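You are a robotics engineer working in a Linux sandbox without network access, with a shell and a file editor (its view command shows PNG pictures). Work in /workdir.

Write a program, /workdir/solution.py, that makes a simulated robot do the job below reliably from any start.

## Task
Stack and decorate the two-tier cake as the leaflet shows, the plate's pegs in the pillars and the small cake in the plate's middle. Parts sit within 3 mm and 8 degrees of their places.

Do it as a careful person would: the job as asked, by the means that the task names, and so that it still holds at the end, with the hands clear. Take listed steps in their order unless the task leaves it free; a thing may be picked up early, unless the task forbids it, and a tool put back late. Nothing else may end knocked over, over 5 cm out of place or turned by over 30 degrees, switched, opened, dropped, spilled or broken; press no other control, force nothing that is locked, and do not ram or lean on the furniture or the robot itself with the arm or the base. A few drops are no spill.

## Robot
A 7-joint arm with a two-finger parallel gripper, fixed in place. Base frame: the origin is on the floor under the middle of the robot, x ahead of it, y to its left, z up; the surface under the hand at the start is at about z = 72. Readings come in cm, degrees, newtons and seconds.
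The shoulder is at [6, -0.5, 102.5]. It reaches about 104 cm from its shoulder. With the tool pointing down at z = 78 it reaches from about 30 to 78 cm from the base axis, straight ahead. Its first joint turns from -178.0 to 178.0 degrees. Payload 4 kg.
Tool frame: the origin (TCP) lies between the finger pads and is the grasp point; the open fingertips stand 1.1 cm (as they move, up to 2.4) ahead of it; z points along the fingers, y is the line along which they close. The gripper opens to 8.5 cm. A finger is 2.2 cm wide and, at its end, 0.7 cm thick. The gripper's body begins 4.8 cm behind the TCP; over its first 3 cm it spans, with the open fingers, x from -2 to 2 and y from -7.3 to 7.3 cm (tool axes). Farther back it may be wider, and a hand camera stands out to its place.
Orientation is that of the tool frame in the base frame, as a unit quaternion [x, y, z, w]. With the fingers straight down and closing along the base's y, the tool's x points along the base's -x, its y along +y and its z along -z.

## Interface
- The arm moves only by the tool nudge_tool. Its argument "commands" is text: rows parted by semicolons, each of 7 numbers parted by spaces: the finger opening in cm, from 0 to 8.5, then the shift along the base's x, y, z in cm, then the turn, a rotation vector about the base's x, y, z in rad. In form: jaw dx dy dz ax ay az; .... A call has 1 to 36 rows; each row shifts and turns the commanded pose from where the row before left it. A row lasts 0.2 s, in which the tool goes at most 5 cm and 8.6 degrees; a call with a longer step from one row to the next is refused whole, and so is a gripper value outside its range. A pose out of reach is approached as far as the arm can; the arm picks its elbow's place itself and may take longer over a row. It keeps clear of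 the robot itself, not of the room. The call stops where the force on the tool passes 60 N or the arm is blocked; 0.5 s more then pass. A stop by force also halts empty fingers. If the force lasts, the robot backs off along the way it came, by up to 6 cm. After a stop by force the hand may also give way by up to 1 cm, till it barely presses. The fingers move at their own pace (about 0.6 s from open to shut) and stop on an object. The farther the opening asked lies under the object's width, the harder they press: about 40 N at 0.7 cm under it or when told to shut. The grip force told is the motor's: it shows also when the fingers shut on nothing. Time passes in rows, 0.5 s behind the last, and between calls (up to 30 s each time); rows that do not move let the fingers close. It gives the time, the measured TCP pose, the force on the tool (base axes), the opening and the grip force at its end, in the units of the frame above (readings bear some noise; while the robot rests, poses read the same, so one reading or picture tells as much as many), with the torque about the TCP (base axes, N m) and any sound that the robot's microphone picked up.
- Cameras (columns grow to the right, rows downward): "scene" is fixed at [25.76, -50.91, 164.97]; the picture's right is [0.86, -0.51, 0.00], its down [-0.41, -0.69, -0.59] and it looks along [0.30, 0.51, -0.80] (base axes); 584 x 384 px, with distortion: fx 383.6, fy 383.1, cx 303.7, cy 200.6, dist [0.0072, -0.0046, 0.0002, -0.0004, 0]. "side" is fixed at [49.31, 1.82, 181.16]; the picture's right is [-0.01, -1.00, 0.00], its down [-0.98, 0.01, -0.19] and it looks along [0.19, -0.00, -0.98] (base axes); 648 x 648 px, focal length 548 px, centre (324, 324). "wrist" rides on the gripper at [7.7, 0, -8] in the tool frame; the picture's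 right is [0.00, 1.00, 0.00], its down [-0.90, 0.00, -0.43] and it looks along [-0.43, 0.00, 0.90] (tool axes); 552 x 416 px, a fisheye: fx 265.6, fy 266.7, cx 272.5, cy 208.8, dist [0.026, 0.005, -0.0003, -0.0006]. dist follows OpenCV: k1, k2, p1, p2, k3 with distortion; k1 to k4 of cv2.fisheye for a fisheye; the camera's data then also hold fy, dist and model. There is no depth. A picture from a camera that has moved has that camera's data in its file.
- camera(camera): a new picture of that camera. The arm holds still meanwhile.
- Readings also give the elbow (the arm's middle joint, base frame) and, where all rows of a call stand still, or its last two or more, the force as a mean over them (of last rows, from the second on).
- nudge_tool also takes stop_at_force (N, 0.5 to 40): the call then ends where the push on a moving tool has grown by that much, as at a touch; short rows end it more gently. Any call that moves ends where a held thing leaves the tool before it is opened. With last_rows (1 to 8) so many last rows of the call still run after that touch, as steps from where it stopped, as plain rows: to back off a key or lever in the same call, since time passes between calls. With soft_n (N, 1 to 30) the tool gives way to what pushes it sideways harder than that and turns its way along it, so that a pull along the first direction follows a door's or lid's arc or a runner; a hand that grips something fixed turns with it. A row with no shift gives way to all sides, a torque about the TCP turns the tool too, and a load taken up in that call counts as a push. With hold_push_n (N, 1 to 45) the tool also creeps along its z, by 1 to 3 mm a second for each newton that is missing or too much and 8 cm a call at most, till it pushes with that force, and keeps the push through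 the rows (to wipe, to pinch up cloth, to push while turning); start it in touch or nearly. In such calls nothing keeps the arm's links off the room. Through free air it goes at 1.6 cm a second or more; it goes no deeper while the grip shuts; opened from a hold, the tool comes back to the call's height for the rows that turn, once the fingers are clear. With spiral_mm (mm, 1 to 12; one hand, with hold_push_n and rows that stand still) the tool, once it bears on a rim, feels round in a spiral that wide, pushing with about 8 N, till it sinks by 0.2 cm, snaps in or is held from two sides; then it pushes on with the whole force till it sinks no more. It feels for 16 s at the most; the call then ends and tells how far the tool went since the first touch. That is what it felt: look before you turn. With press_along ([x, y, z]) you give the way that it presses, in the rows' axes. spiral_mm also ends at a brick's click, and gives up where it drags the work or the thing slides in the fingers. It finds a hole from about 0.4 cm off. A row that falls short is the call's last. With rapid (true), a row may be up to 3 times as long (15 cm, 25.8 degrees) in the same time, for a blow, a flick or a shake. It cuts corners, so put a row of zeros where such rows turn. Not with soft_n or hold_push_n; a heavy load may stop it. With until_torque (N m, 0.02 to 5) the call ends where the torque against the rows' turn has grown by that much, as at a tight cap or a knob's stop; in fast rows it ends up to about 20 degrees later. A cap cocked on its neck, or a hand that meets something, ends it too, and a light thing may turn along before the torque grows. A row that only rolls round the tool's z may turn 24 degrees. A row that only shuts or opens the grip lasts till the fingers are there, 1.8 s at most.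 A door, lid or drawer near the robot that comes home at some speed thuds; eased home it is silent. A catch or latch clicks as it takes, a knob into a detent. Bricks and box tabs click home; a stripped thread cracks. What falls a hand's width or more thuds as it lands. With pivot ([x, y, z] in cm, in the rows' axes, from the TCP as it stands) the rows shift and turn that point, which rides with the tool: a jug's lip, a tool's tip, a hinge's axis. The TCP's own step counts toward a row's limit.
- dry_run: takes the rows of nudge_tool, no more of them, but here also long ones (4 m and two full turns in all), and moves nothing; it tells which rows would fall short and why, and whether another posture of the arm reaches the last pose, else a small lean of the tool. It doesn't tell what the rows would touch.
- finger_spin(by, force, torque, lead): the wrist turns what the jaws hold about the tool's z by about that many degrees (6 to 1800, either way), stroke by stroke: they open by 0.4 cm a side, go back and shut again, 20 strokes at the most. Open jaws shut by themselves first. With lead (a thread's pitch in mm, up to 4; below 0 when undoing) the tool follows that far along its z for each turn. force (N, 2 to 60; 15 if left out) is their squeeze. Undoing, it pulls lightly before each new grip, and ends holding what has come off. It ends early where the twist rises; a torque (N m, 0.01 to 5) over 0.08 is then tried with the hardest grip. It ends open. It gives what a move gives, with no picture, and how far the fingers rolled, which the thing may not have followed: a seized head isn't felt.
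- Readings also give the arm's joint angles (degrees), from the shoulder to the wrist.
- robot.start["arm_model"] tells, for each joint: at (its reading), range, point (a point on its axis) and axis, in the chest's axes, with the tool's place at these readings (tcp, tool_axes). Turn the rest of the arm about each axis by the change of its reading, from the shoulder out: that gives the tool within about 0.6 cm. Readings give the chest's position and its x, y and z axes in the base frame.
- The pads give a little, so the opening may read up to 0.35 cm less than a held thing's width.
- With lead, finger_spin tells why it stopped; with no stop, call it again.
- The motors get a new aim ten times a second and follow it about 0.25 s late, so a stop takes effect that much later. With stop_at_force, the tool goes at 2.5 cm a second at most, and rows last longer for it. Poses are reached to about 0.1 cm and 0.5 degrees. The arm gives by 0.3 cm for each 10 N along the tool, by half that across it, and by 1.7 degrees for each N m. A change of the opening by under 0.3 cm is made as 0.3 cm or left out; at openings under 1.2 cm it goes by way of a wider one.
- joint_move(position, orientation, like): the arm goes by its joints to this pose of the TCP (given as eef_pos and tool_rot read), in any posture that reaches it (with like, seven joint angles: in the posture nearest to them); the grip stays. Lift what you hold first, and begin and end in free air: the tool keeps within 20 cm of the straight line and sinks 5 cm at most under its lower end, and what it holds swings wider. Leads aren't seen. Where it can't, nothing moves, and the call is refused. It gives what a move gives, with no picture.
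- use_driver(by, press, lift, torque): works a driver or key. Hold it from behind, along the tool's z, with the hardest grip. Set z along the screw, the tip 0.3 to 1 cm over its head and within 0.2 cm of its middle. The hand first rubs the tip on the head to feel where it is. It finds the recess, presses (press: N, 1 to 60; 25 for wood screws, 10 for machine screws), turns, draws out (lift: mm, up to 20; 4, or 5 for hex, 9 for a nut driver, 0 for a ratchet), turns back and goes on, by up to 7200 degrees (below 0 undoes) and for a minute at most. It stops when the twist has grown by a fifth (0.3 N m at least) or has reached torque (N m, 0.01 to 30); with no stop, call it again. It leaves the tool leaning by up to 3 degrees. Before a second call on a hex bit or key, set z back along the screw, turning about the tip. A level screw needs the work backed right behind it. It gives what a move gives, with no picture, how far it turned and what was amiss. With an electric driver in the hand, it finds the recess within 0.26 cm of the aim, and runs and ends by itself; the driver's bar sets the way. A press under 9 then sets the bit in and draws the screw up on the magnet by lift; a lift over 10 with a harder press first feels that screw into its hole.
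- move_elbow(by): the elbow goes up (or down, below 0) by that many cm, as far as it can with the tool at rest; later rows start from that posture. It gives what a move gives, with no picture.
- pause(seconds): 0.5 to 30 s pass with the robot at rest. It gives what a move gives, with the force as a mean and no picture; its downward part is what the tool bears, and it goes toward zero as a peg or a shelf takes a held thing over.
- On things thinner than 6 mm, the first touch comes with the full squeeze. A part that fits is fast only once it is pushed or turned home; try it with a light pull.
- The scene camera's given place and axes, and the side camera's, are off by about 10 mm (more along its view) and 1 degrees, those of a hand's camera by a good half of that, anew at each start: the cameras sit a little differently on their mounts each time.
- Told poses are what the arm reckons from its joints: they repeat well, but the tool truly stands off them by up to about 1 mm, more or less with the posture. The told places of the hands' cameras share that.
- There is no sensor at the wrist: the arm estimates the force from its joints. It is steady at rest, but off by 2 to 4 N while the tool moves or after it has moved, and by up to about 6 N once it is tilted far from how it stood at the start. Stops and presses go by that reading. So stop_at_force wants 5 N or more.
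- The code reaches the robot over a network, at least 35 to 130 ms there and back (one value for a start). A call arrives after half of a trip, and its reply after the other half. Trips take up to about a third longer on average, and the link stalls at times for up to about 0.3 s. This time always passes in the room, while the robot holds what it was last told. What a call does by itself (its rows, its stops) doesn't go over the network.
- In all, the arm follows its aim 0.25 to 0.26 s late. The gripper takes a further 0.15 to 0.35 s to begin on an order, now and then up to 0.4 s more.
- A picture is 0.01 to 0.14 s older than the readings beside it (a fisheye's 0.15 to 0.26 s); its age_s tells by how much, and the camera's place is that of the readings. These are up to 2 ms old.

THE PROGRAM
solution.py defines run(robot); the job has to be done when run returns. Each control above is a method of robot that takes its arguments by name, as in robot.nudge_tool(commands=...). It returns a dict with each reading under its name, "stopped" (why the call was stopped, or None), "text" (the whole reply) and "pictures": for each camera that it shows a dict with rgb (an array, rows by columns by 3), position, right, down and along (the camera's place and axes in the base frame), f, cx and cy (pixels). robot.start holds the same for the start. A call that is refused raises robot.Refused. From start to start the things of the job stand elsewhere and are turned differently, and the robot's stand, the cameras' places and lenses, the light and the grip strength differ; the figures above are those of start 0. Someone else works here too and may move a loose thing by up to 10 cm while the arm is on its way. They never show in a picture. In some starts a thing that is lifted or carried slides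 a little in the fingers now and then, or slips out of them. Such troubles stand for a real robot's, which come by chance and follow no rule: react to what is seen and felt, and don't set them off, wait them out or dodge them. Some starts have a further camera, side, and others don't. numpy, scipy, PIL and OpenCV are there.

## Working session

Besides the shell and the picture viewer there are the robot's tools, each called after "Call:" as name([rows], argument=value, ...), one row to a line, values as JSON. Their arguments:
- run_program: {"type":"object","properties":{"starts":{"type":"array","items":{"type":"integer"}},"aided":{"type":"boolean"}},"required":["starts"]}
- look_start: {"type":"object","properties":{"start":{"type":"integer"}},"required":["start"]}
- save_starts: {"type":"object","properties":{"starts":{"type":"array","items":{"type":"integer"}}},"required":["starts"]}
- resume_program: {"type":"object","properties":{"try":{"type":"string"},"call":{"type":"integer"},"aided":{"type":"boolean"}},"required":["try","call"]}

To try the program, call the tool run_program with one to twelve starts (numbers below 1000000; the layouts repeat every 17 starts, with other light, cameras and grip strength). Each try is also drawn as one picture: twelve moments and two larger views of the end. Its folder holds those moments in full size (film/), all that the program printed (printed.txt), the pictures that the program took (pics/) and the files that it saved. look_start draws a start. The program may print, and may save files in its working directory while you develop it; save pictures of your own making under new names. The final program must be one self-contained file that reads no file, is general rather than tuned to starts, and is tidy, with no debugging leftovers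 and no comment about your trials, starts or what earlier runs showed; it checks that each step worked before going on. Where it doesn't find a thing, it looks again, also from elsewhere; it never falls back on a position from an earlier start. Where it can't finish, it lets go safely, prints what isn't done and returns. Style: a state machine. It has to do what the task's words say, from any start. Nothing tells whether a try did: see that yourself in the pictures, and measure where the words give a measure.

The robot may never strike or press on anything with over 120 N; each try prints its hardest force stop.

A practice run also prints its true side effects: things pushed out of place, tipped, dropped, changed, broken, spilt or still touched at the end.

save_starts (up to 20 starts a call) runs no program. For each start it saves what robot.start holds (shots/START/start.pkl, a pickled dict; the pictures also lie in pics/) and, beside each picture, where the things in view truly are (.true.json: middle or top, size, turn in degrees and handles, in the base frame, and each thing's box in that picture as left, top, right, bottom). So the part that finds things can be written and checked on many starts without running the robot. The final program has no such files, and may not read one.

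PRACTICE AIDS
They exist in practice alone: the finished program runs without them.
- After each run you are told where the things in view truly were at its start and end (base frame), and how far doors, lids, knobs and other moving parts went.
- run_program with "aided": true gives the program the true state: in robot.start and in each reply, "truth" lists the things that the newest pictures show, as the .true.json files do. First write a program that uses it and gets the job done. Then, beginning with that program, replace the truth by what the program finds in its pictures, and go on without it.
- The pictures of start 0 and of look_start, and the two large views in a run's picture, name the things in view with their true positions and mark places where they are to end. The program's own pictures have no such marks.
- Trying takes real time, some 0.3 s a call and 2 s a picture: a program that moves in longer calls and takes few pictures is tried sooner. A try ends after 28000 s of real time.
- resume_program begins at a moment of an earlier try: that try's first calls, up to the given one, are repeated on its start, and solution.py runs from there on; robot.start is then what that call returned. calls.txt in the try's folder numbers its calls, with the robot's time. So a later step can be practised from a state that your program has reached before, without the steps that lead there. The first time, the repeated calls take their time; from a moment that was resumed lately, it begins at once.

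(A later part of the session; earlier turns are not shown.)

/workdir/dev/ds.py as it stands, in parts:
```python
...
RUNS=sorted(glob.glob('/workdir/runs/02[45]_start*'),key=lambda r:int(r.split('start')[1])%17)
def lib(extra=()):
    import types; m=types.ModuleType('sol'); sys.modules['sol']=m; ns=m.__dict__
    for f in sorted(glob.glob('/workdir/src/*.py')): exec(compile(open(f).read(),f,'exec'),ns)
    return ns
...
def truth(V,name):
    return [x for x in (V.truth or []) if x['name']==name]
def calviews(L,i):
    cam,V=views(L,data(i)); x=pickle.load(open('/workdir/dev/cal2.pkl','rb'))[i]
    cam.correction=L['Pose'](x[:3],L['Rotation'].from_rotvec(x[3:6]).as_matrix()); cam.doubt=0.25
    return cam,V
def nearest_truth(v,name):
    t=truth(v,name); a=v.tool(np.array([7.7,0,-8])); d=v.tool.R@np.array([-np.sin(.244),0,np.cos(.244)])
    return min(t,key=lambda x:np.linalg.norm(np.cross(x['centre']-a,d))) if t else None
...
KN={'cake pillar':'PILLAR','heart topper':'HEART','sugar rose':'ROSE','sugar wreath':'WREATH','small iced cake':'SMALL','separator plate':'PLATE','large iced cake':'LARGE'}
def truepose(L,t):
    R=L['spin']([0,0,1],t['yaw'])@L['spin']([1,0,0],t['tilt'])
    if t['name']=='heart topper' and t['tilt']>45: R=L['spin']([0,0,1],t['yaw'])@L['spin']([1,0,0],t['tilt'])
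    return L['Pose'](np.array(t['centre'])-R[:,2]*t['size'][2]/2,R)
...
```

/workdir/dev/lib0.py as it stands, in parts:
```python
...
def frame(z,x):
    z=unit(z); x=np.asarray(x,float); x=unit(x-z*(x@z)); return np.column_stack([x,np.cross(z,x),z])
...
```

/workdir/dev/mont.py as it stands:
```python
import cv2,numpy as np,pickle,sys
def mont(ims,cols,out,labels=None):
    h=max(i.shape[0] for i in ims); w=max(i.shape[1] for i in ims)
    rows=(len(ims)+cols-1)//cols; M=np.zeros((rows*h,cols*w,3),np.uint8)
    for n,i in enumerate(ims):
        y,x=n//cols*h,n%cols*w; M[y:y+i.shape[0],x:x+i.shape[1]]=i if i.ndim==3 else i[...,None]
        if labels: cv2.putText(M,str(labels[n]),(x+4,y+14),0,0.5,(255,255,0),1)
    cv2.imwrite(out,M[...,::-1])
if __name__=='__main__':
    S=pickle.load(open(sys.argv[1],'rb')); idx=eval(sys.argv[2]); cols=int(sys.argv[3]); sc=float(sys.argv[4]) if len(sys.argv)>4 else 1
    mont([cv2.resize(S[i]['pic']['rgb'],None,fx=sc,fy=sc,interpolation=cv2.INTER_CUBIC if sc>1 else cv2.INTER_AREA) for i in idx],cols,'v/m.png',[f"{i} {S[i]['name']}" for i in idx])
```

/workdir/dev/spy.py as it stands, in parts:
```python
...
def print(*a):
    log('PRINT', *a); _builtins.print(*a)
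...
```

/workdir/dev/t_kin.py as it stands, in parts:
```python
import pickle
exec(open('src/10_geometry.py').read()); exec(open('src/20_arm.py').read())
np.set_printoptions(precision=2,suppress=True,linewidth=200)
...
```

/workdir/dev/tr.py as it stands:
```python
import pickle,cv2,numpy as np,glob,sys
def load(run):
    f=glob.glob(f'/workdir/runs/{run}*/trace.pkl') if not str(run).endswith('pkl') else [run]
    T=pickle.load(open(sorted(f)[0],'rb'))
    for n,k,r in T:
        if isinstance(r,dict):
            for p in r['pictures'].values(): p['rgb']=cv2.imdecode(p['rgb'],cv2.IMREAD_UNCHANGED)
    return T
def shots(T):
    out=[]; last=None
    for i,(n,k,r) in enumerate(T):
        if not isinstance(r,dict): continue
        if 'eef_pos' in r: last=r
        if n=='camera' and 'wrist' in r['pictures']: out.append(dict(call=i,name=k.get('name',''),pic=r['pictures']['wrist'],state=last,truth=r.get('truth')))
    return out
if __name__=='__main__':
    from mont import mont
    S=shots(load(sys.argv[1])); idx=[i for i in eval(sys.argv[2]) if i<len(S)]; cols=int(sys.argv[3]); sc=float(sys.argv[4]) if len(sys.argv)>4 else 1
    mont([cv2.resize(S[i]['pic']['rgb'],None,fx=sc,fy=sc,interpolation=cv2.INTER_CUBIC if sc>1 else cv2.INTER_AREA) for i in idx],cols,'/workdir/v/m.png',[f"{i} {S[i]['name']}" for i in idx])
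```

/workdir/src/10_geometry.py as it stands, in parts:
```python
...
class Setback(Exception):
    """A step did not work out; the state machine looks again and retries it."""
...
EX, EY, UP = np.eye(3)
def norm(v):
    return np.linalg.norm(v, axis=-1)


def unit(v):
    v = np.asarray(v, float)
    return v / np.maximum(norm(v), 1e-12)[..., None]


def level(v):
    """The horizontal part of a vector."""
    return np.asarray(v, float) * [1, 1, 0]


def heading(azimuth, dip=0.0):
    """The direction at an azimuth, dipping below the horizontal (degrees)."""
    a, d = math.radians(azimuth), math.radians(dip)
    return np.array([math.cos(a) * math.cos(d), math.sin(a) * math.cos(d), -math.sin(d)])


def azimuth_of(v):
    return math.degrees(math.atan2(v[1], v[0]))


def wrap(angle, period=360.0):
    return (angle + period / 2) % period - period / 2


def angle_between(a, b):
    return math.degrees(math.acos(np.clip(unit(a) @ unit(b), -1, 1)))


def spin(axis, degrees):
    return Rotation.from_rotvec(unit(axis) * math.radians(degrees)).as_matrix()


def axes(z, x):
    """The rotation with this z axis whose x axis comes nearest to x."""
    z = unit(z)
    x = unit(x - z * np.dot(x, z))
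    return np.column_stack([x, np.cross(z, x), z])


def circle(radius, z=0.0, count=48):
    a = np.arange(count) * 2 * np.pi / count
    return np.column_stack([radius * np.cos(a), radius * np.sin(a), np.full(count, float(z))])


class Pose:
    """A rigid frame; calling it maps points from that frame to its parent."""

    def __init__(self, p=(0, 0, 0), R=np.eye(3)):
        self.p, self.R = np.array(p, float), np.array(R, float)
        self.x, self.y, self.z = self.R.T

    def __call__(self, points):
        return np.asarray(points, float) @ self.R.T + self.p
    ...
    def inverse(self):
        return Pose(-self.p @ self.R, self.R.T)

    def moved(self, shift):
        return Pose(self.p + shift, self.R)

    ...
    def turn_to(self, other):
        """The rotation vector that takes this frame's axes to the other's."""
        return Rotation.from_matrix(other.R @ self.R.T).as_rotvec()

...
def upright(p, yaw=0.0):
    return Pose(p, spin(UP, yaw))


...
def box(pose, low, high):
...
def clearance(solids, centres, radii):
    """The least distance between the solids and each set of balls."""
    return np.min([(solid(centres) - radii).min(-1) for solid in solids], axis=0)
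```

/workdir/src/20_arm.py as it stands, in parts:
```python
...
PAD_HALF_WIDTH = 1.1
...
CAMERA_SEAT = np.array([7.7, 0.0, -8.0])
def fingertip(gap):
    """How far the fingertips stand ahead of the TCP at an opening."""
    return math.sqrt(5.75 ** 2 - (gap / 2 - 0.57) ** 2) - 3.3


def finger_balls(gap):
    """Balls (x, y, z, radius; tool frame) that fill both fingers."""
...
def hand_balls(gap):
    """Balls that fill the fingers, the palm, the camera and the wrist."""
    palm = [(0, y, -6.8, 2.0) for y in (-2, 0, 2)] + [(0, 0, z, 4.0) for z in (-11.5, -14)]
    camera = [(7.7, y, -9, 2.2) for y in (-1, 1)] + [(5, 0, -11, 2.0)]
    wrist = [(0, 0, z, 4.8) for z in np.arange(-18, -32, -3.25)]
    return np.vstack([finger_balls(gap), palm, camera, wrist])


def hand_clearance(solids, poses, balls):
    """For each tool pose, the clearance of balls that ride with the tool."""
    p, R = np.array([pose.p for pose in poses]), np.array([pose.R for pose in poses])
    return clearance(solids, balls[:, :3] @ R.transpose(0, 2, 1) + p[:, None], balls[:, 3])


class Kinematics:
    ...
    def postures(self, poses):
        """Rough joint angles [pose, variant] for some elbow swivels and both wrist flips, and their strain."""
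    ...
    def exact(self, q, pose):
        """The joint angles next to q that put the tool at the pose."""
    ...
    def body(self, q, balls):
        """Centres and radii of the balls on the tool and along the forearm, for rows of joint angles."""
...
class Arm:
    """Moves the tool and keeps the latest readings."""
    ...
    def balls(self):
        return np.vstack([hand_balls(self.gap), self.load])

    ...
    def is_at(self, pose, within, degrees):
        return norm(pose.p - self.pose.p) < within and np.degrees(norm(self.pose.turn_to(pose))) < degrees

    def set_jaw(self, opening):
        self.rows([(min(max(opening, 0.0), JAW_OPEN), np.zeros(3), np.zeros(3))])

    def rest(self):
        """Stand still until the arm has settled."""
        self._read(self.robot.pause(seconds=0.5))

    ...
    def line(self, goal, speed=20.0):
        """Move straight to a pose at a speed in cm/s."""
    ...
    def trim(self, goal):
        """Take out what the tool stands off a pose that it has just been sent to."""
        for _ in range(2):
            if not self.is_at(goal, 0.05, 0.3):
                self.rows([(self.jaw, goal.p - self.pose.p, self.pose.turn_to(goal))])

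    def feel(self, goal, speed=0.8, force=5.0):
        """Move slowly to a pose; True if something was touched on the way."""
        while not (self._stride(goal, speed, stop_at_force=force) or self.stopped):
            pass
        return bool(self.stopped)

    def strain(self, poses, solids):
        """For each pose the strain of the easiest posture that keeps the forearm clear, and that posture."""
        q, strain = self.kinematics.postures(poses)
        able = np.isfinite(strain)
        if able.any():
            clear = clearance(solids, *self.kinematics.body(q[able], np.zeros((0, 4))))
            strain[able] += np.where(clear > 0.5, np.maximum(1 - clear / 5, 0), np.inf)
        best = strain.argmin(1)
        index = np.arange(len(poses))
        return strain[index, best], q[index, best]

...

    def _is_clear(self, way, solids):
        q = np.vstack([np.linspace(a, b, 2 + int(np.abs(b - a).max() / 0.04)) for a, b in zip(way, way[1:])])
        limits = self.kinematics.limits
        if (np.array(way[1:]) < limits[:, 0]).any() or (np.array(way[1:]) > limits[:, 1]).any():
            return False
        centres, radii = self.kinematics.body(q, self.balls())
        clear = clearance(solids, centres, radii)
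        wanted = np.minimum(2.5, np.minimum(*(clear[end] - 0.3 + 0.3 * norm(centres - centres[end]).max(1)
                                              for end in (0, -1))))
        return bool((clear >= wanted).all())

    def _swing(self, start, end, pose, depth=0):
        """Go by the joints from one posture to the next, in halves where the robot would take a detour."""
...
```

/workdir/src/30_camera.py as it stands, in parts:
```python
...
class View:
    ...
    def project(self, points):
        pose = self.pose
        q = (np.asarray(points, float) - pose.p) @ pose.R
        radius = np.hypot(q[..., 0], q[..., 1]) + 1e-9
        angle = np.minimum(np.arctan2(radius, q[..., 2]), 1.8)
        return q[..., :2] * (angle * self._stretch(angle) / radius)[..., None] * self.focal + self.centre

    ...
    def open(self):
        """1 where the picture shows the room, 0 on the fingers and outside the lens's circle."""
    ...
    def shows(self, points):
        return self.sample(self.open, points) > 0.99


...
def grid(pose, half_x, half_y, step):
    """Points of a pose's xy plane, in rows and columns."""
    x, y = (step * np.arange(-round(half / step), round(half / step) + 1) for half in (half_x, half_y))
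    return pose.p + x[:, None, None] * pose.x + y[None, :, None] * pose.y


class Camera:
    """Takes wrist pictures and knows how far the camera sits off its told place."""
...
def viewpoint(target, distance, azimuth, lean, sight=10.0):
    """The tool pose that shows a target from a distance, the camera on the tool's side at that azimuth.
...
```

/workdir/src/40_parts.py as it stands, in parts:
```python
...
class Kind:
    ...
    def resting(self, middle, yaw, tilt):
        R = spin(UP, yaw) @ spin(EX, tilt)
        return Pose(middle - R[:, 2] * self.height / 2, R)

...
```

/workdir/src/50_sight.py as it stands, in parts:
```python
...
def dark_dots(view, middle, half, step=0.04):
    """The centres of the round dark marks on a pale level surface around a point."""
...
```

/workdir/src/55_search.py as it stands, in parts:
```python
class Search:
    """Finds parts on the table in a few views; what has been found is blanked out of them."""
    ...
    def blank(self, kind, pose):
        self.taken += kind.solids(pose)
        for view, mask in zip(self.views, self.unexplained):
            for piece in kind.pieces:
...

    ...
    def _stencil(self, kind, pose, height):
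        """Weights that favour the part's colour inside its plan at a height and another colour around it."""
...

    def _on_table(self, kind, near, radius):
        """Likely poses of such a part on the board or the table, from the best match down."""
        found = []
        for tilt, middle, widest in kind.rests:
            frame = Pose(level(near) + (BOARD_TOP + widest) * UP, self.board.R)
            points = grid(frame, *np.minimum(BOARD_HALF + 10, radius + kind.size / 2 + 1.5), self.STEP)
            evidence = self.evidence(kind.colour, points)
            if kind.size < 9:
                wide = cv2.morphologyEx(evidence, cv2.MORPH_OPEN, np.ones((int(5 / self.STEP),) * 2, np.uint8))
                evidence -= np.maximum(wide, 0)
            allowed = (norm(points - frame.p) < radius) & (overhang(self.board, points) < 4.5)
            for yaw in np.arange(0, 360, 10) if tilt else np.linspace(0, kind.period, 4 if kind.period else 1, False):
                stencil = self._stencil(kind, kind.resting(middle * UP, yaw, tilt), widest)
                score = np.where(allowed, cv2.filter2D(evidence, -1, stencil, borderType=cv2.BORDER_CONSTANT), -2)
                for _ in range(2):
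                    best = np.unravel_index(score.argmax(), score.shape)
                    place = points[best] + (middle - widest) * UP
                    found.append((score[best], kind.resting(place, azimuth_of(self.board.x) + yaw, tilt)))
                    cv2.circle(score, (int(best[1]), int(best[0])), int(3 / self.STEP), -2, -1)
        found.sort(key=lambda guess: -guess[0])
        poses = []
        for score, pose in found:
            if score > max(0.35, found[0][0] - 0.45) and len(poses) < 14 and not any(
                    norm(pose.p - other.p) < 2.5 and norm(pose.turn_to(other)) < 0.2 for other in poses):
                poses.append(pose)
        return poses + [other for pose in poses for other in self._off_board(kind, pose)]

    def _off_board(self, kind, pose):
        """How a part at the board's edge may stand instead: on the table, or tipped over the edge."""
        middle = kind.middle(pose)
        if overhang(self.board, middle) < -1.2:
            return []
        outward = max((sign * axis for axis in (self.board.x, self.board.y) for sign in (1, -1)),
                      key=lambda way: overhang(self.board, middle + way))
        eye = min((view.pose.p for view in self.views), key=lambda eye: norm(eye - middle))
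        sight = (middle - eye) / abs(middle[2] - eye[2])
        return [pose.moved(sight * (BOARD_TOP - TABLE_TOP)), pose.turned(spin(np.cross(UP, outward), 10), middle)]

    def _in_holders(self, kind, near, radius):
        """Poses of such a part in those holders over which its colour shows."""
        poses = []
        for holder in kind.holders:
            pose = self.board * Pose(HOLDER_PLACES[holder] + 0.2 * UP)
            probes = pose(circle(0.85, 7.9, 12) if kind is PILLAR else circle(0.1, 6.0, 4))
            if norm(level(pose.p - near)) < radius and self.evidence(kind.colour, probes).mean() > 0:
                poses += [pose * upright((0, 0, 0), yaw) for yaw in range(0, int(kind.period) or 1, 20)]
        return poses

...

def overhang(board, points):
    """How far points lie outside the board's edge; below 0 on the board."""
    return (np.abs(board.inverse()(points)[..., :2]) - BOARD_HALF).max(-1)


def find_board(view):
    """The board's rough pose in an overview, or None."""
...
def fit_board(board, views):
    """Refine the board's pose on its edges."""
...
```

```bash
cd /workdir && python3 - <<'E'
import re
s=open('src/20_arm.py').read()
a=s.index("    def strain(self, poses, solids):"); b=s.index("    def _is_clear(self, way, solids):")
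s=s[:a]+'''    def strain(self, tracks, solids, onward=False):
        """For each track (poses to pass on straight moves) the strain of the easiest posture, and how it begins.

        With onward, the tracks begin where the arm stands, in the posture that it has.
        """
        q, strain = self.kinematics.postures([pose for track in tracks for pose in track])
        able = np.isfinite(strain)
        if able.any():
            clear = clearance(solids, *self.kinematics.body(q[able], np.zeros((0, 4))))
            strain[able] += np.where(clear > 0.5, np.maximum(1 - clear / 5, 0), np.inf)
        q = q.reshape(len(tracks), -1, *q.shape[1:])
        strain = strain.reshape(q.shape[:3]).max(1)
        strain[np.abs(np.diff(q, axis=1)).max((1, 3), initial=0) > 1.2] = np.inf
        change = norm(q[:, 0] - self.q)
        strain += np.where(change == change.min(1, keepdims=True), 0, np.inf) if onward else 0.03 * change
        best, index = strain.argmin(1), np.arange(len(tracks))
        return strain[index, best], q[index, 0, best]

    def rate(self, tracks, solids, balls, least, ample, onward=False):
        """The cost of each track: its strain, plus more the less room the balls on the tool have."""
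        clear = hand_clearance(solids, [pose for track in tracks for pose in track], balls).reshape(len(tracks), -1).min(1)
        costs = np.where(clear > least, 2 * np.maximum((ample - clear) / (ample - least), 0) ** 2, np.inf)
        free = np.flatnonzero(np.isfinite(costs))
        if len(free):
            costs[free] += self.strain([tracks[index] for index in free], solids, onward)[0]
        return costs

    def travel_to_best(self, tracks, costs, solids):
        """Go to the beginning of the cheapest track that can be got to; gives its index."""
        for index in cheapest(costs, 6):
            way = self._way(tracks[index], solids)
            if way:
                for start, end in zip(way, way[1:]):
                    self._swing(start, end, tracks[index][0] if end is way[-1] else self.kinematics.pose(end))
                self.line(tracks[index][0])
                return index
        raise Setback('there is no clear way to a pose')

    def travel(self, track, solids):
        self.travel_to_best([track], [0.0], solids)

    def _way(self, track, solids):
        """The postures to pass, by the joints, on the lowest clear way to a track; None if there is none."""
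        goal = track[0]
        strain, rough = self.strain([track], solids)
        if not np.isfinite(strain[0]):
            return None
        last = self.kinematics.exact(rough[0], goal)
        if self._is_clear([self.q, last], solids):
            return [self.q, last]
        for rise, pull in sorted(itertools.product((4, 8, 13, 19, 26), (0, 8, 16)), key=sum):
            height = max(self.pose.p[2], goal.p[2]) + rise
            over = [self.kinematics.exact(q, pose.moved(UP * (height - pose.p[2]) - pull * unit(level(pose.p))))
                    for q, pose in ((self.q, self.pose), (last, goal))]
            if self._is_clear([self.q, *over, last], solids):
                return [self.q, *over, last]
        return None

'''+s[b:]
s=s.replace('''    def rest(self):''','''    def pinch(self, width, press):
        """Shut the fingers on a rigid part, press cm under its width; True if they have met it."""
        for deeper in (0, 0.3):
            self.set_jaw(width - press - deeper)
            self.rest()
            if self.squeeze > 4:
                break
        return self.squeeze > 4 and width - 0.6 < self.gap < width + 0.7

    def rest(self):''')
open('src/20_arm.py','w').write(s)

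s=open('src/10_geometry.py').read()
s=s.replace('''class Pose:''','''def cheapest(costs, count):
    """The indices of the lowest finite costs, in order."""
    return [int(index) for index in np.argsort(costs)[:count] if np.isfinite(costs[index])]


class Pose:''')
open('src/10_geometry.py','w').write(s)

s=open('src/55_search.py').read()
a=s.index("    def _on_table(self, kind, near, radius):"); b=s.index("    def _off_board(self, kind, pose):")
s=s[:a]+'''    def _on_table(self, kind, tilt, middle, widest):
        """Likely poses of such a part resting so on the board or the table, from the best match down."""
        points = grid(self.board.moved(widest * UP), *(BOARD_HALF + 10), self.STEP)
        evidence = self.evidence(kind.colour, points)
        if kind.size < 9:
            wide = cv2.morphologyEx(evidence, cv2.MORPH_OPEN, np.ones((int(5 / self.STEP),) * 2, np.uint8))
            evidence -= np.maximum(wide, 0)
        allowed = overhang(self.board, points) < 6
        found = []
        for yaw in np.arange(0, 360, 10) if tilt else np.linspace(0, kind.period, 4 if kind.period else 1, False):
            stencil = self._stencil(kind, kind.resting(middle * UP, yaw, tilt), widest)
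            score = np.where(allowed, cv2.filter2D(evidence, -1, stencil, borderType=cv2.BORDER_CONSTANT), -2)
            for _ in range(2):
                best = np.unravel_index(score.argmax(), score.shape)
                place = points[best] + (middle - widest) * UP
                found.append((score[best], kind.resting(place, azimuth_of(self.board.x) + yaw, tilt)))
                cv2.circle(score, (int(best[1]), int(best[0])), int(3 / self.STEP), -2, -1)
        found.sort(key=lambda guess: -guess[0])
        poses = []
        for score, pose in found:
            if score > max(0.35, found[0][0] - 0.45) and len(poses) < 12 and not any(
                    norm(pose.p - other.p) < 2.5 and norm(pose.turn_to(other)) < 0.2 for other in poses):
                poses.append(pose)
        return poses + [other for pose in poses for other in self._off_board(kind, pose)]

'''+s[b:]
a=s.index("    def _in_holders(self, kind, near, radius):"); b=s.index("def overhang(board, points):")
s=s[:a]+'''    def _in_holders(self, kind):
        """Poses of such a part in those holders over which its colour shows."""
        poses = []
        for holder in kind.holders:
            pose = self.board * Pose(HOLDER_PLACES[holder] + 0.2 * UP)
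            probes = pose(circle(0.85, 7.9, 12) if kind is PILLAR else circle(0.1, 6.0, 4))
            if self.evidence(kind.colour, probes).mean() > 0:
                poses += [pose * upright((0, 0, 0), yaw) for yaw in range(0, int(kind.period) or 1, 20)]
        return poses

    def find(self, kind):
        """The pose of the most convincing part of this kind that is left, or None."""
        best, best_merit = None, 0.62
        for guess in self._in_holders(kind) + [pose for rest in kind.rests for pose in self._on_table(kind, *rest)]:
            views = nearest_views(self.views, kind.middle(guess), 3)
            if views:
                pose, shares = settle(kind, guess, views)
                rise = abs(kind.middle(pose)[2] - kind.middle(guess)[2])
                merit = (shares.max() + shares.mean()) / 2 - 0.1 * max(rise - 0.3, 0)
                if merit > best_merit and all(solid(kind.middle(pose)) > 0.3 for solid in self.taken):
                    best, best_merit = pose, merit
        if best:
            self.blank(kind, best)
        return best


def nearest_views(views, point, count):
    """The nearest of the views that show a point from above."""
    views = [view for view in views if view.shows(point) and angle_between(view.pose.p - point, UP) < 58]
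    return sorted(views, key=lambda view: norm(view.pose.p - point))[:count]


def settle(kind, guess, views, reaches=(8, 5, 3, 2.5)):
    """Fit a part that rests on something."""
    lying = guess.z[2] < 0.8
    leeway = np.array([0.5, 0.5, 0.5, 3, 12 if lying else 3, 5 if lying and kind is HEART else 20])
    return fit(kind, guess, views, leeway, guess.R, reaches)


'''+s[b:]
open('src/55_search.py','w').write(s)
E
cat > src/58_calibration.py <<'E'


def hole_sightings(view, guess):
    """The large cake's top, and its holes (number, pixel), where a view shows their pattern near a guess."""
    dots = dark_dots(view, guess.p, 8.5)
    for centre in dots[norm(dots - guess.p) < 3.3]:
        ring = dots[np.abs(norm(dots - centre) - norm(HOLES[1])) < 0.9] - centre
        if len(ring) >= 2:
            yaw = np.degrees(np.angle(np.exp(4j * np.arctan2(ring[:, 1], ring[:, 0])).sum())) / 4 - 45
            top = upright(centre, azimuth_of(guess.x) + wrap(yaw - azimuth_of(guess.x), 90))
            apart = norm(top(HOLES)[:, None] - dots)
            return top, [(number, view.project(dots[row.argmin()])) for number, row in enumerate(apart) if row.min() < 1]
    return None, []


def calibrate(camera, views, top):
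    """Find how the camera sits on the hand from the large cake's holes in several views; gives the cake's top."""
    sightings = []
    for view in views:
        seen, holes = hole_sightings(view, top)
        if seen:
            top = seen
            numbers, pixels = zip(*holes)
            sightings.append((view, HOLES[list(numbers)], np.array(pixels)))
    if len(sightings) < 5:
        raise Setback('the holes of the large cake are not seen')

    def placed(unknowns):
        camera.correction = Pose(unknowns[:3], Rotation.from_rotvec(unknowns[3:6]).as_matrix())
        return upright(top.p + unknowns[6:9], azimuth_of(top.x) + unknowns[9])

    def misses(unknowns):
        cake, arm_errors = placed(unknowns), unknowns[10:].reshape(-1, 3)
        errors = [(view.project(cake(holes) + error) - pixels).ravel() / 0.15
                  for (view, holes, pixels), error in zip(sightings, arm_errors)]
        return np.concatenate([*errors, arm_errors.ravel() / 0.04, [(cake.p[2] - BOARD_TOP - LARGE_HEIGHT) / 0.1]])

    rough = least_squares(misses, np.zeros(10 + 3 * len(sightings)))
    fine = least_squares(misses, rough.x, loss='cauchy', f_scale=2.5)
    if np.percentile(np.abs(fine.fun), 85) > 3:
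        camera.correction = Pose()
        raise Setback('the views of the large cake do not agree')
    camera.doubt = 0.25
    return placed(fine.x)


def dot_offsets(view, points, within):
    """For level points, how far off each the dark mark next to it is seen; NaN where there is none."""
    middle = points.mean(0)
    dots = dark_dots(view, middle, np.abs(points - middle).max() + within + 2)
    offsets = np.full(points.shape, np.nan)
    for number, point in enumerate(points):
        near = dots[norm(dots - point) < within]
        if len(near) == 1 and view.shows(near[0] + circle(0.7, count=8)).all():
            offsets[number] = near[0] - point
    return offsets
E
cat > src/60_scene.py <<'E'


# ---------------------------------------------------------------------- the scene

@dataclass(eq=False)
class Part:
    kind: Kind
    pose: Pose
    placed: bool = False

    @property
    def middle(self):
        return self.kind.middle(self.pose)

    @property
    def top(self):
        return self.pose([0, 0, self.kind.height])


class Scene:
    """Where things were last seen, and the solids that the arm has to keep off."""
    WANTED = {SMALL: 1, PLATE: 1, ROSE: 1, WREATH: 1, HEART: 1, PILLAR: 4}

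    def __init__(self):
        self.board = self.large = self.held = None
        self.parts, self.holders = [], []
        self.furniture = [box(Pose(), (-20, -17, 0), (20, 17, 87))]
        self.unseen = [box(Pose(), (-100, -100, 0), (100, 100, 88))]

    def set_board(self, board):
        """The board lies in the middle of a table, with a bench behind it and a cart at its right."""
        if self.board is None:
            self.furniture += [box(Pose(board.p), *corners) for corners in (
                ((-23, -42, -30), (23, 42, TABLE_TOP - BOARD_TOP)), ((21.5, -60, -30), (80, 60, 16)),
                ((25, -60, -30), (80, 60, 33)), ((30, -60, -30), (80, 60, 44)), ((-40, -90, -30), (40, -44, 19)))]
        self.board = board
        self.holders = [Part(HOLDER, board * Pose(place), True) for place in HOLDER_PLACES]

    def cover(self):
        """Keep the arm over everything that may stand on the table, till it has been seen."""
        self.unseen = [box(self.board, (-23, -42, -1), (23, 42, 9))]

    def move_tower(self, pose):
        """Put the large cake at a pose, with all that has been placed on it."""
        change = pose * self.large.pose.inverse()
        for part in self.parts:
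            if part.placed:
                part.pose = change * part.pose

    def loose(self, kind):
        return [part for part in self.parts if part.kind is kind and not part.placed]

    def placed(self, kind):
        return [part for part in self.parts if part.kind is kind and part.placed]

    def holes(self):
        return self.large.pose(HOLES + LARGE_HEIGHT * UP)

    def is_free(self, hole):
        return not any(norm(level(part.pose.p - hole)) < 1.5 for part in self.placed(ROSE) + self.placed(PILLAR))

    def floor_under(self, point):
        return BOARD_TOP if overhang(self.board, point) < 1 else TABLE_TOP

    def room(self):
        board = [box(self.board, (*-BOARD_HALF, -1), (*BOARD_HALF, 0))] if self.board else []
        return self.furniture + board

    def things(self, *without):
        parts = [part for part in self.parts + self.holders if part is not self.held and part not in without]
        return self.unseen + [solid for part in parts for solid in part.kind.solids(part.pose)]

    def solids(self, *without):
        return self.room() + self.things(*without)


class Eyes:
    """Moves the wrist camera about, measures things and keeps the scene up to date."""

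    def __init__(self, arm, scene):
        self.arm, self.scene, self.camera = arm, scene, Camera(arm)
        self.surveys = 0

    def look(self):
        return self.camera.look()

    def look_from(self, poses, costs):
        """Take a picture from the best of some tool poses."""
        tracks, solids = [[pose] for pose in poses], self.scene.solids()
        self.arm.travel_to_best(tracks, costs + self.arm.rate(tracks, solids, self.arm.balls(), 1.5, 3), solids)
        return self.look()

    def look_like(self, target, distance, azimuth, lean, sight):
        """Take a picture from about a given viewpoint."""
        changes = np.array(list(itertools.product((0, 3, 6), (0, 15, -15, 30, -30, 50, -50), (0, 10, -10, 20, -20))))
        poses = [viewpoint(target, distance + far, azimuth + turn, lean + tip, sight) for far, turn, tip in changes]
        return self.look_from(poses, np.abs(changes) @ [1 / 4, 1 / 30, 1 / 20])

    def look_at(self, target, distance, side=UP, off=0.0, ignore=()):
        """Take a picture of a point, unobstructed, from off degrees beside the direction side."""
        options = np.array(list(itertools.product((0, 4, 9), range(-150, 181, 30), (-20, 0, 14, 28, 42))))
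        poses = [viewpoint(target, distance + far, azimuth, lean, 14) for far, azimuth, lean in options]
        sights = np.array([pose(CAMERA_SEAT) - target for pose in poses])
        lines = target + np.linspace(0.15, 1, 12)[:, None] * sights[:, None]
        hidden = clearance(self.scene.things(*ignore), lines, 1.0) < 0
        astray = np.abs(np.degrees(np.arccos(np.clip(unit(sights) @ unit(side), -1, 1))) - off)
        turns = np.array([norm(self.arm.pose.turn_to(pose)) for pose in poses])
        steep = unit(sights)[:, 2] > 0.68
        return self.look_from(poses, options[:, 0] / 8 + astray / 15 + turns / 6 + 3 * hidden + 3 * ~steep)

    def survey(self):
        """Look over the whole table and find the board, the large cake and all loose parts."""
        scene = self.scene
        views = [] if scene.board else [self._find_board()]
        scene.cover()
        aside = (0, 5, -5)[self.surveys % 3]
        self.surveys += 1
        for ahead, left in ((6, 25), (-9, 25), (-9, 0), (6, 0), (6, -25), (-9, -25)):
            views.append(self.look_like(scene.board((ahead + aside / 2, left + aside, 0)), 30, 3 * aside, 12, 12))
        if scene.large is None:
            self._calibrate(views)
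        scene.set_board(fit_board(scene.board, views[-6:]))
        self._find_parts(views[-6:])
        scene.unseen = []

    def _find_board(self):
        for azimuth, height in ((0, 112), (20, 116), (-20, 116)):
            self.arm.travel([Pose((48, -4, height), axes(heading(azimuth, 72), heading(azimuth)))], self.scene.solids())
            view = self.look()
            board = find_board(view)
            if board:
                self.scene.set_board(fit_board(board, [view]))
                return view
        raise Setback('the board is not seen')

    def _calibrate(self, views):
        guess = self.scene.board.moved(LARGE_HEIGHT * UP)
        tops = [hole_sightings(view, guess.moved(ahead * guess.x + left * guess.y))[0] for view in views[-4:-2]
                for ahead, left in itertools.product((0, -4.5, 4.5, -9, 9), (0, -4.5, 4.5, -9, 9))]
        top = next((top for top in tops if top), None)
        if top is None:
            raise Setback('the large cake is not seen')
        close = [self.look_like(top.p, distance, azimuth_of(top.p) + azimuth, lean, sight)
                 for distance, azimuth, lean, sight in ((20, 0, 10, 12), (16, 75, 0, 5), (18, 75, 40, 10),
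                                                        (18, 0, 40, 10), (18, -75, 40, 10), (16, -75, 0, 5))]
        top = calibrate(self.camera, close + nearest_views(views, top.p, 7), top)
        self.scene.large = Part(LARGE, top.moved(-LARGE_HEIGHT * UP), True)
        self.scene.parts.append(self.scene.large)

    def _find_parts(self, views):
        scene, search = self.scene, Search(views, self.scene.board)
        self._find_tower(search)
        scene.parts = [part for part in scene.parts if part.placed]
        for part in scene.parts:
            search.blank(part.kind, part.pose)
        for kind, count in scene.WANTED.items():
            if kind is PILLAR:
                for holder in scene.holders:
                    search.blank(HOLDER, holder.pose)
            for _ in range(count - len(scene.placed(kind))):
                pose = search.find(kind)
                if pose:
                    scene.parts.append(Part(kind, pose))

    def _find_tower(self, search):
        """Follow the large cake if it no longer stands where it stood."""
        large = self.scene.large
        views = nearest_views(search.views, large.middle, 4)
        pose, shares = fit(LARGE, large.pose, views, np.array([0.5, 0.5, 0.1, 0.1, 0.1, 0.1]))
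        if shares.mean() < 0.4:
            pose = Search(search.views, search.board).find(LARGE)
            if pose is None:
                raise Setback('the large cake is not seen')
        if norm(level(pose.p - large.pose.p)) > 0.3:
            guess = large.pose.moved(level(pose.p - large.pose.p) + LARGE_HEIGHT * UP)
            top = next(filter(None, (hole_sightings(view, guess)[0] for view in views)), guess)
            self.scene.move_tower(top.moved(-LARGE_HEIGHT * UP))

    def refit(self, part, views, least=0.6):
        """Fit a resting part in views; False, and nothing changed, if one of them does not confirm it."""
        pose, shares = settle(part.kind, part.pose, views)
        confirmed = shares.mean() > least and shares.min() > least - 0.15
        if confirmed:
            part.pose = pose
        return confirmed

    def locate(self, part):
        """Measure a loose part and its neighbours from close by; gives the views."""
        distance = 13 + 0.6 * part.kind.size
        first = self.look_at(part.middle, distance, off=10, ignore=[part])
        views = [first, self.look_at(part.middle, distance, first.pose.p - part.middle, 35, [part])]
        if not self.refit(part, views):
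            raise Setback(f'the {part.kind.name} is not where it was')
        for other in self.scene.parts + self.scene.holders:
            if other is not part and norm(other.middle - part.middle) < 13 and (other.kind is HOLDER or not other.placed):
                self.refit(other, views)
        return views

    def follow_holes(self, view):
        """Correct the large cake's place by the open holes that a view shows; False if it shows none."""
        scene = self.scene
        holes = np.array([hole for hole in scene.holes() if scene.is_free(hole)])
        offsets = dot_offsets(view, holes, 0.6)
        seen = ~np.isnan(offsets[:, 0])
        if seen.any():
            scene.move_tower(scene.large.pose.moved(np.median(offsets[seen], axis=0)))
        return bool(seen.any())

    def show_over_board(self, tools, points):
        """Tracks that show points (tool frame) against bare board, for tool orientations, with their costs."""
        scene = self.scene
        spots = grid(scene.board, *(BOARD_HALF - 5), 4).reshape(-1, 3)
        sight = unit(points.mean(0) - CAMERA_SEAT)
        poses = [Pose(spot + tool.R @ (sight * height / (tool.R @ sight)[2] - points.mean(0)), tool.R)
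                 for tool in tools for spot in spots for height in (7, 12) if (tool.R @ sight)[2] < -0.4]
        eyes = np.array([pose(CAMERA_SEAT) for pose in poses])[:, None]
        rays = np.array([pose(points) for pose in poses]) - eyes
        ground = eyes + rays * (BOARD_TOP - eyes[..., 2:]) / np.minimum(rays[..., 2:], -0.1)
        lines = ground[:, :, None] + np.linspace(0, 0.45, 6)[:, None] * (eyes - ground)[:, :, None]
        bare = np.minimum(clearance(scene.things(), lines, 0.0), -overhang(scene.board, ground))
        return poses, 4 * np.clip(1 - bare / 2, 0, 1).mean(1) + norm(np.array([pose.p for pose in poses]) - self.arm.pose.p) / 30
E
```

```text
(no output)
```

```bash
cd /workdir && cat > src/70_pincher.py <<'E'


# ---------------------------------------------------------------------- handling: parts that are pinched

@dataclass
class Grip:
    """A way to pinch a part across its axis; the camera is on the side of the part's top."""
    height: float           # where on the axis
    slant: float            # degrees by which the fingers point down the axis
    width: float
    cost: float = 0.0
    aside: float = 0.0      # how far the pinched spot lies from the pads' middle, towards the camera

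    def pose(self, turn):
        R = axes(heading(turn, self.slant), heading(turn, self.slant - 90))
        return Pose(self.height * UP - R @ [self.aside, 0, fingertip(self.width) - 1.1], R)

    def bite(self, pose):
        """How far inside the pads' rim the pinched spot lies, with the tool at a pose in the part's frame."""
        x, _, z = pose.inverse()(self.height * UP)
        return min(fingertip(self.width) - z, PAD_HALF_WIDTH - abs(x))


GRIPS = {
    PILLAR: [Grip(4.8, 0, 1.76, 0.1), Grip(5.5, 0, 1.76, 0.1), Grip(4.1, 0, 1.76, 0.5), Grip(5.4, -7, 1.76, 0.4),
             Grip(4.8, 15, 1.76), Grip(4.6, 30, 1.76)] + [Grip(7.4, slant, 2.3, 1.2) for slant in (-10, 0, 30, 60, 90)],
    ROSE: [Grip(3.4, slant, 3.57, abs(slant - 65) / 80) for slant in (15, 30, 45, 60, 75, 90)],
    WREATH: [Grip(0.8, slant, 5.6, (90 - slant) / 40, -(90 - slant) / 60) for slant in (90, 80, 70, 60)],
    HEART: [Grip(6.25, slant, 4.2, abs(slant) / 100, float(np.clip((slant + 6) / 30, -0.55, 0.55)))
            for slant in (-18, -6, 5, 15, 30, 50)],
}
PRESS = {PILLAR: 0.8, ROSE: 0.35, WREATH: 0.3, HEART: 0.4}


def raised(tool, gaps, normal, floor):
    """The tool slid in the plane between its fingers till they stand above a floor at these openings."""
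    balls = np.vstack([finger_balls(gap) for gap in gaps])
    lowest = (tool(balls[:, :3]) @ normal - balls[:, 3]).min()
    way = normal - tool.y * (tool.y @ normal)
    return tool.moved(way * max(floor - lowest, 0) / max(way @ normal, 0.2))


def backed(tool, distance):
    return tool.moved(-distance * tool.z)


@dataclass
class Pick:
    """A planned pick: the grip, its turn about the part's axis and the opening to come with."""
    grip: Grip
    turn: float
    opening: float
    cost: float = 0.0


class Pincher:
    """Takes and places the rose, the pillars, the wreath and the heart."""
    APPROACH = 7.0

    def __init__(self, arm, scene, eyes):
        self.arm, self.scene, self.eyes = arm, scene, eyes
        self.hold = self.grip = None    # the held part in the tool's frame, and how it is pinched

    @staticmethod
    def _in_part(kind, grip, turn):
        """The tool in the part's frame, its fingers clear of what the part is to sit on."""
        return raised(grip.pose(turn), [grip.width], UP, 0.3 if kind is WREATH else SPIGOT + 0.4)

    def _tool_for(self, part, pick):
        tool = part.pose * self._in_part(part.kind, pick.grip, pick.turn)
        floor = self.scene.floor_under(tool([0, 0, fingertip(pick.grip.width)]))
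        return raised(tool, [pick.grip.width, pick.opening], UP, floor + 0.12)

    def _seat_costs(self, hold, width, seats, part):
        """The tracks (hover, seat, retreat) that put a part held so at each seat, and their costs."""
        tools = [seat * hold.inverse() for seat in seats]
        tracks = [[tool.moved(4 * UP - 2 * level(tool.z)), tool, backed(tool, 2.5), backed(tool, 6)] for tool in tools]
        return tracks, self.arm.rate(tracks, self.scene.solids(part), hand_balls(width + 1.2), 0.05, 0.6)

    def plan(self, part, seats):
        """The best pick of a part after which one of the seats can be reached (any pick if seats is None)."""
        kind, picks = part.kind, []
        downward = azimuth_of(-UP @ part.pose.R)
        turns = {WREATH: range(18, 360, 36), HEART: (90, -90)}.get(kind, downward + np.arange(0, 360, 10))
        for grip in GRIPS[kind]:
            hold = self._in_part(kind, grip, turns[0]).inverse()
            placing = self._seat_costs(hold, grip.width, seats, part)[1].min() if seats else 0.0
            picks += [Pick(grip, turn, grip.width + slack, grip.cost + placing + 0.4 * (slack < 1))
                      for turn in turns for slack in (1.5, 0.8)
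                      if np.isfinite(placing) and (part.pose.R @ heading(turn, grip.slant))[2] < 0.1]
        best = None
        for opening in {pick.opening for pick in picks}:
            group = [pick for pick in picks if pick.opening == opening]
            tools = [self._tool_for(part, pick) for pick in group]
            bites = np.array([pick.grip.bite(part.pose.inverse() * tool) for pick, tool in zip(group, tools)])
            tracks = [[backed(tool, self.APPROACH), backed(tool, 2), tool, tool.moved(4 * UP)] for tool in tools]
            costs = self.arm.rate(tracks, self.scene.things(part), hand_balls(opening), -0.5, 0.7)
            costs += [pick.cost + 3 * abs(tool.y[2]) for pick, tool in zip(group, tools)] + 4 * np.maximum(0.8 - bites, 0) ** 2
            costs[(bites < 0.1) | (hand_clearance(self.scene.room(), tools, hand_balls(opening)) < 0.05)] = np.inf
            for index in cheapest(costs, 1):
                if best is None or costs[index] < best.cost:
                    best = group[index]
                    best.cost = costs[index]
        return best

    def take(self, part, seats):
        """Pick a part up and measure how it sits between the fingers."""
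        arm, scene, eyes = self.arm, self.scene, self.eyes
        views = eyes.locate(part)
        pick = self.plan(part, seats) or self.plan(part, None)
        if pick is None:
            raise Setback(f'the {part.kind.name} cannot be reached')
        arm.set_jaw(pick.opening)
        tool = self._tool_for(part, pick)
        arm.travel([backed(tool, self.APPROACH), tool, tool.moved(4 * UP)], scene.solids())
        if not eyes.refit(part, views + [eyes.look()]):
            raise Setback(f'the {part.kind.name} has moved')
        tool = self._tool_for(part, pick)
        arm.line(backed(tool, 3.5), 10)
        if arm.feel(tool, 2.5, 9) and not arm.is_at(tool, 0.3, 2):
            raise Setback(f'the fingers met something beside the {part.kind.name}')
        arm.trim(tool)
        if not arm.pinch(pick.grip.width, PRESS[part.kind]):
            raise Setback(f'the fingers missed the {part.kind.name}')
        self.grip, self.hold, scene.held = pick.grip, arm.pose.inverse() * part.pose, part
        arm.line(tool.moved(3 * UP), 4)
        arm.line(tool.moved(6 * UP), 10)
        self.measure_hold()

    def measure_hold(self):
        """Show the held part against the bare board and fit it there."""
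        arm, part = self.arm, self.scene.held
        arm.load = part.kind.balls(self.hold)
        level_with = [Pose(R=spin(UP, turn) @ arm.pose.R) for turn in (0, 60, -60)]
        if arm.pose.z[2] > -0.5:
            level_with = [Pose(R=axes(heading(azimuth, 70), heading(azimuth))) for azimuth in (0, 60, -60)]
        points = self.hold(np.vstack([circle(radius, z, 4) for radius, *ends in part.kind.drums for z in ends]))
        poses, costs = self.eyes.show_over_board(level_with, points)
        view = self.eyes.look_from(poses, costs + [norm(arm.pose.turn_to(pose)) for pose in poses])
        if not self._fit_hold(view, 0.55):
            raise Setback(f'the {part.kind.name} is not seen between the fingers')

    def _fit_hold(self, view, least):
        part, arm = self.scene.held, self.arm
        if arm.gap < self.grip.width - 0.9:
            return False
        leeway = np.array([0.4, 0.08, 0.4, 1, 10, 1])
        pose, shares = fit(part.kind, view.tool * self.hold, [view], leeway, view.tool.R, (14, 9, 5, 3, 2.5))
        if shares[0] > least:
            self.hold = view.tool.inverse() * pose
            arm.load = part.kind.balls(self.hold)
        return shares[0] > least

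    def put(self, base, seats):
        """Put the held part at the easiest of the seats on a cake and let go; False if none can be reached."""
        arm, scene, eyes, part = self.arm, self.scene, self.eyes, self.scene.held
        tracks, costs = self._seat_costs(self.hold, self.grip.width, seats, part)
        if not cheapest(costs, 1):
            return False
        local = base.pose.inverse() * seats[arm.travel_to_best(tracks, costs, scene.solids())]
        view = eyes.look()
        eyes.follow_holes(view)
        seat = base.pose * local
        tool = seat * self.hold.inverse()
        entry = tool.moved((0.5 if part.kind is WREATH else SPIGOT + 0.5) * UP)
        arm.line(entry.moved(UP), 8)
        arm.line(entry, 4)
        arm.trim(entry)
        eyes.look()
        if arm.feel(tool.moved(0.1 * UP)) and not arm.is_at(tool, 0.35, 2):
            arm.line(entry.moved(UP), 4)
            raise Setback(f'the {part.kind.name} does not go in')
        eyes.look()
        self._let_go()
        part.pose, part.placed = seat, True
        eyes.look()
        return True

    def _let_go(self):
        arm = self.arm
        arm.set_jaw(self.grip.width + 1.2)
        self.scene.held, arm.load = None, np.zeros((0, 4))
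        arm.rest()
        arm.line(backed(arm.pose, 2.5), 4)
        arm.line(backed(arm.pose, 3.5), 10)
E
cat > src/90_job.py <<'E'


# ---------------------------------------------------------------------- the job

def turned_seats(place, yaws):
    return [upright(place, yaw) for yaw in yaws]


class Job:
    """The state machine: each state does its work and gives the next state, or None at the end."""

    def __init__(self, robot):
        self.arm, self.scene = Arm(robot), Scene()
        self.eyes = Eyes(self.arm, self.scene)
        self.pincher = Pincher(self.arm, self.scene, self.eyes)

    def run(self):
        self.eyes.survey()
        scene, pincher = self.scene, self.pincher
        seats = turned_seats(scene.holes()[0] - SPIGOT * UP, range(0, 360, 15))
        pincher.take(scene.loose(ROSE)[0], seats)
        pincher.put(scene.large, turned_seats(scene.holes()[0] - SPIGOT * UP, range(0, 360, 15)))
        for _ in range(4):
            hole = max((hole for hole in scene.holes()[1:] if scene.is_free(hole)), key=norm)
            seats = turned_seats(hole - SPIGOT * UP, range(0, 360, 15))
            plans = [(pincher.plan(part, seats), part) for part in scene.loose(PILLAR)]
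            part = min(plans, key=lambda entry: entry[0].cost if entry[0] else 99)[1]
            pincher.take(part, seats)
            pincher.put(scene.large, seats)


def run(robot):
    Job(robot).run()
E
cat > dev/t_plan.py <<'E'
import sys,time; sys.path.insert(0,'/workdir/dev')
from ds import *
L=lib(); globals().update({k:v for k,v in L.items() if not k.startswith('__')})
class R: pass
def world(i):
    f=f'/workdir/dev/world{i}.pkl'
    if not os.path.exists(f):
        cam,V=calviews(L,i); W=[v for v in V if v.name=='survey']; b=fit_board(find_board(V[0]),W); out=[]
        seen=set()
        for v in V:
            if v.name in KN:
                t=nearest_truth(v,v.name); key=(t['name'],tuple(np.round(t['centre'])))
                if key in seen or (t['name']!='cake pillar' and t['name'] in [s[0] for s in seen]): continue
                seen.add(key); k=L[KN[t['name']]]; vs=[w for w in V if w.name==v.name and nearest_truth(w,w.name)['centre']==t['centre']]
                gs=[truepose(L,t)]+([truepose(L,{**t,'yaw':t['yaw']+180})] if t['tilt']>45 else [])
                p,sh=max((settle(k,g,vs) for g in gs),key=lambda r:r[1].mean()); out.append((KN[t['name']],p.p,p.R))
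        t=[t for v in V for t in truth(v,'large iced cake')][-1]
        st=tr.load(RUNS[i]+'/trace.pkl')[0][2]; st['pictures']={}
        pickle.dump((st,(b.p,b.R),t,out),open(f,'wb'))
    st,b,t,out=pickle.load(open(f,'rb')); r=R(); r.start=st
    job=Job(r); s=job.scene; s.set_board(Pose(*b)); s.unseen=[]
    s.large=Part(LARGE,upright([*t['centre'][:2],73],t['yaw']),True); s.parts=[s.large]+[Part(L[k],Pose(p,Rm)) for k,p,Rm in out]
    return job
def show(p): return 'NONE' if p is None else f'[g{p.grip.height} a{p.grip.slant} o{p.opening:.1f} c{p.cost:.1f}]'
if __name__=='__main__':
  for i in eval(sys.argv[1]):
    job=world(i); s=job.scene; P=job.pincher; t0=time.time(); out=f'{i} yaw {azimuth_of(s.large.pose.x):.0f} '
    ys=range(0,360,15); r=s.loose(ROSE)[0]; seats=turned_seats(s.holes()[0]-2*UP,ys); out+='rose'+show(P.plan(r,seats)); r.pose,r.placed=seats[0],True
    for _ in range(len(s.loose(PILLAR))):
        hole=max((h for h in s.holes()[1:] if s.is_free(h)),key=norm); seats=turned_seats(hole-2*UP,ys)
        pl,part=min([(P.plan(p,seats),p) for p in s.loose(PILLAR)],key=lambda e:e[0].cost if e[0] else 99)
        out+=' '+show(pl); part.pose,part.placed=seats[0],True
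    c=s.large.pose.p
    for k,z in((PLATE,12.72),(SMALL,14.22)): p=s.loose(k)[0]; p.pose,p.placed=Pose(c+z*UP),True
    w=s.loose(WREATH)[0]; seats=turned_seats(c+19.52*UP,ys); out+=' wr'+show(P.plan(w,seats)); w.pose,w.placed=seats[0],True
    h=s.loose(HEART)[0]; a=azimuth_of(s.large.pose.x)
    out+=' heart'+show(P.plan(h,turned_seats(c+17.52*UP,a+np.array([90,270]))))+show(P.plan(h,turned_seats(c+17.52*UP,a+np.array([0,180]))))
    print(out,'%.0fs'%(time.time()-t0),flush=True)
E
(python3 dev/t_plan.py "range(0,9)" > v/a.txt 2>&1 & python3 dev/t_plan.py "range(9,17)" > v/b.txt 2>&1; wait); cat v/a.txt v/b.txt
```

```text
0 yaw -4 rose[g3.4 a75 o5.1 c0.3] [g4.6 a30 o3.3 c0.5] [g4.8 a15 o3.3 c0.8] [g4.8 a15 o3.3 c0.3] [g5.5 a0 o3.3 c0.5] wr[g0.8 a80 o7.1 c1.2] heart[g6.25 a15 o5.7 c2.0]NONE 8s
1 yaw -92 rose[g3.4 a75 o5.1 c0.5] [g4.6 a30 o3.3 c0.5] [g4.8 a15 o3.3 c0.5] [g4.6 a30 o3.3 c0.7] [g7.4 a0 o3.8 c2.1] wr[g0.8 a90 o7.1 c0.6] heartNONENONE 7s
2 yaw -89 rose[g3.4 a75 o5.1 c0.7] [g4.8 a15 o3.3 c0.7] [g5.5 a0 o2.6 c2.7] [g4.8 a15 o3.3 c4.6] [g4.6 a30 o3.3 c1.2] wr[g0.8 a90 o7.1 c0.5] heart[g6.25 a-6 o5.7 c1.7]NONE 6s
3 yaw -90 rose[g3.4 a75 o5.1 c0.4] [g4.6 a30 o3.3 c0.4] [g4.8 a15 o3.3 c0.5] [g4.8 a15 o3.3 c0.6] [g4.8 a15 o3.3 c1.0] wr[g0.8 a90 o7.1 c0.6] heartNONENONE 6s
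4 yaw 95 rose[g3.4 a75 o5.1 c0.4] [g4.6 a30 o3.3 c0.4] [g4.6 a30 o3.3 c0.5] [g5.5 a0 o3.3 c0.7] [g4.8 a0 o3.3 c1.2] wr[g0.8 a80 o7.1 c1.2] heart[g6.25 a5 o5.0 c4.1]NONE 6s
5 yaw 175 rose[g3.4 a75 o5.1 c0.4] [g4.6 a30 o3.3 c0.7] [g4.8 a15 o3.3 c0.7] [g4.8 a15 o3.3 c1.8] [g5.5 a0 o3.3 c1.9] wr[g0.8 a70 o7.1 c1.5] heartNONE[g6.25 a-6 o5.7 c4.3] 5s
6 yaw -90 rose[g3.4 a75 o5.1 c0.4] [g4.8 a0 o3.3 c1.1] [g5.5 a0 o3.3 c1.0] [g7.4 a0 o3.8 c3.0] [g7.4 a0 o3.8 c3.2] wr[g0.8 a90 o7.1 c0.6] heart[g6.25 a-6 o5.7 c2.4]NONE 6s
7 yaw -91 rose[g3.4 a75 o5.1 c0.3] [g4.6 a30 o3.3 c0.6] [g4.6 a30 o3.3 c0.9] [g5.5 a0 o2.6 c2.2] [g4.6 a30 o2.6 c2.3] wr[g0.8 a90 o7.1 c0.6] heart[g6.25 a5 o5.7 c2.2]NONE 6s
8 yaw 87 rose[g3.4 a75 o5.1 c0.3] [g4.8 a0 o3.3 c0.7] [g4.8 a15 o3.3 c0.9] [g5.5 a0 o2.6 c1.8] [g4.8 a15 o2.6 c2.1] wr[g0.8 a90 o7.1 c0.5] heartNONENONE 6s
9 yaw -90 rose[g3.4 a75 o5.1 c0.3] [g4.6 a30 o3.3 c0.5] [g4.8 a15 o3.3 c0.6] [g4.8 a15 o3.3 c0.8] [g7.4 a0 o3.8 c2.6] wr[g0.8 a80 o7.1 c1.2] heart[g6.25 a-6 o5.7 c1.6]NONE 8s
10 yaw 172 rose[g3.4 a75 o5.1 c0.4] [g4.6 a30 o3.3 c0.5] [g4.8 a15 o3.3 c0.5] [g4.6 a30 o3.3 c0.6] [g5.5 a0 o3.3 c1.0] wr[g0.8 a90 o7.1 c0.6] heartNONE[g6.25 a15 o5.7 c2.3] 7s
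11 yaw 87 rose[g3.4 a75 o5.1 c0.4] [g4.8 a15 o3.3 c1.2] [g4.8 a15 o3.3 c1.4] [g4.8 a15 o3.3 c0.9] [g7.4 a0 o3.8 c1.9] wr[g0.8 a70 o7.1 c1.5] heartNONENONE 6s
12 yaw -93 rose[g3.4 a75 o5.1 c0.3] [g4.6 a30 o3.3 c0.5] [g4.8 a15 o3.3 c0.5] [g4.8 a15 o3.3 c0.8] [g4.8 a15 o2.6 c1.1] wr[g0.8 a90 o7.1 c0.6] heart[g6.25 a5 o5.7 c1.4]NONE 7s
13 yaw 150 rose[g3.4 a75 o5.1 c0.4] [g4.6 a30 o3.3 c0.6] [g4.8 a15 o3.3 c0.5] [g4.6 a30 o3.3 c0.8] [g4.8 a0 o3.3 c1.2] wr[g0.8 a90 o7.1 c0.5] heartNONE[g6.25 a-6 o5.7 c2.6] 7s
14 yaw -90 rose[g3.4 a75 o5.1 c0.3] [g4.6 a30 o3.3 c0.5] [g4.8 a15 o3.3 c0.6] [g4.8 a0 o3.3 c0.8] [g5.5 a0 o2.6 c2.9] wr[g0.8 a90 o7.1 c0.5] heart[g6.25 a30 o5.7 c1.2][g6.25 a50 o5.7 c1.9] 6s
15 yaw -90 rose[g3.4 a75 o5.1 c0.3] [g4.8 a15 o3.3 c0.8] [g4.6 a30 o3.3 c0.8] [g5.5 a0 o3.3 c1.5] [g7.4 a30 o3.8 c1.9] wr[g0.8 a90 o7.1 c0.6] heart[g6.25 a5 o5.7 c2.0]NONE 6s
16 yaw -91 rose[g3.4 a75 o5.1 c0.4] [g4.6 a30 o3.3 c0.5] [g4.6 a30 o3.3 c0.5] [g4.8 a15 o3.3 c0.7] [g4.8 a15 o2.6 c1.8] wr[g0.8 a90 o7.1 c0.9] heart[g6.25 a-6 o5.7 c2.7]NONE 6s
```

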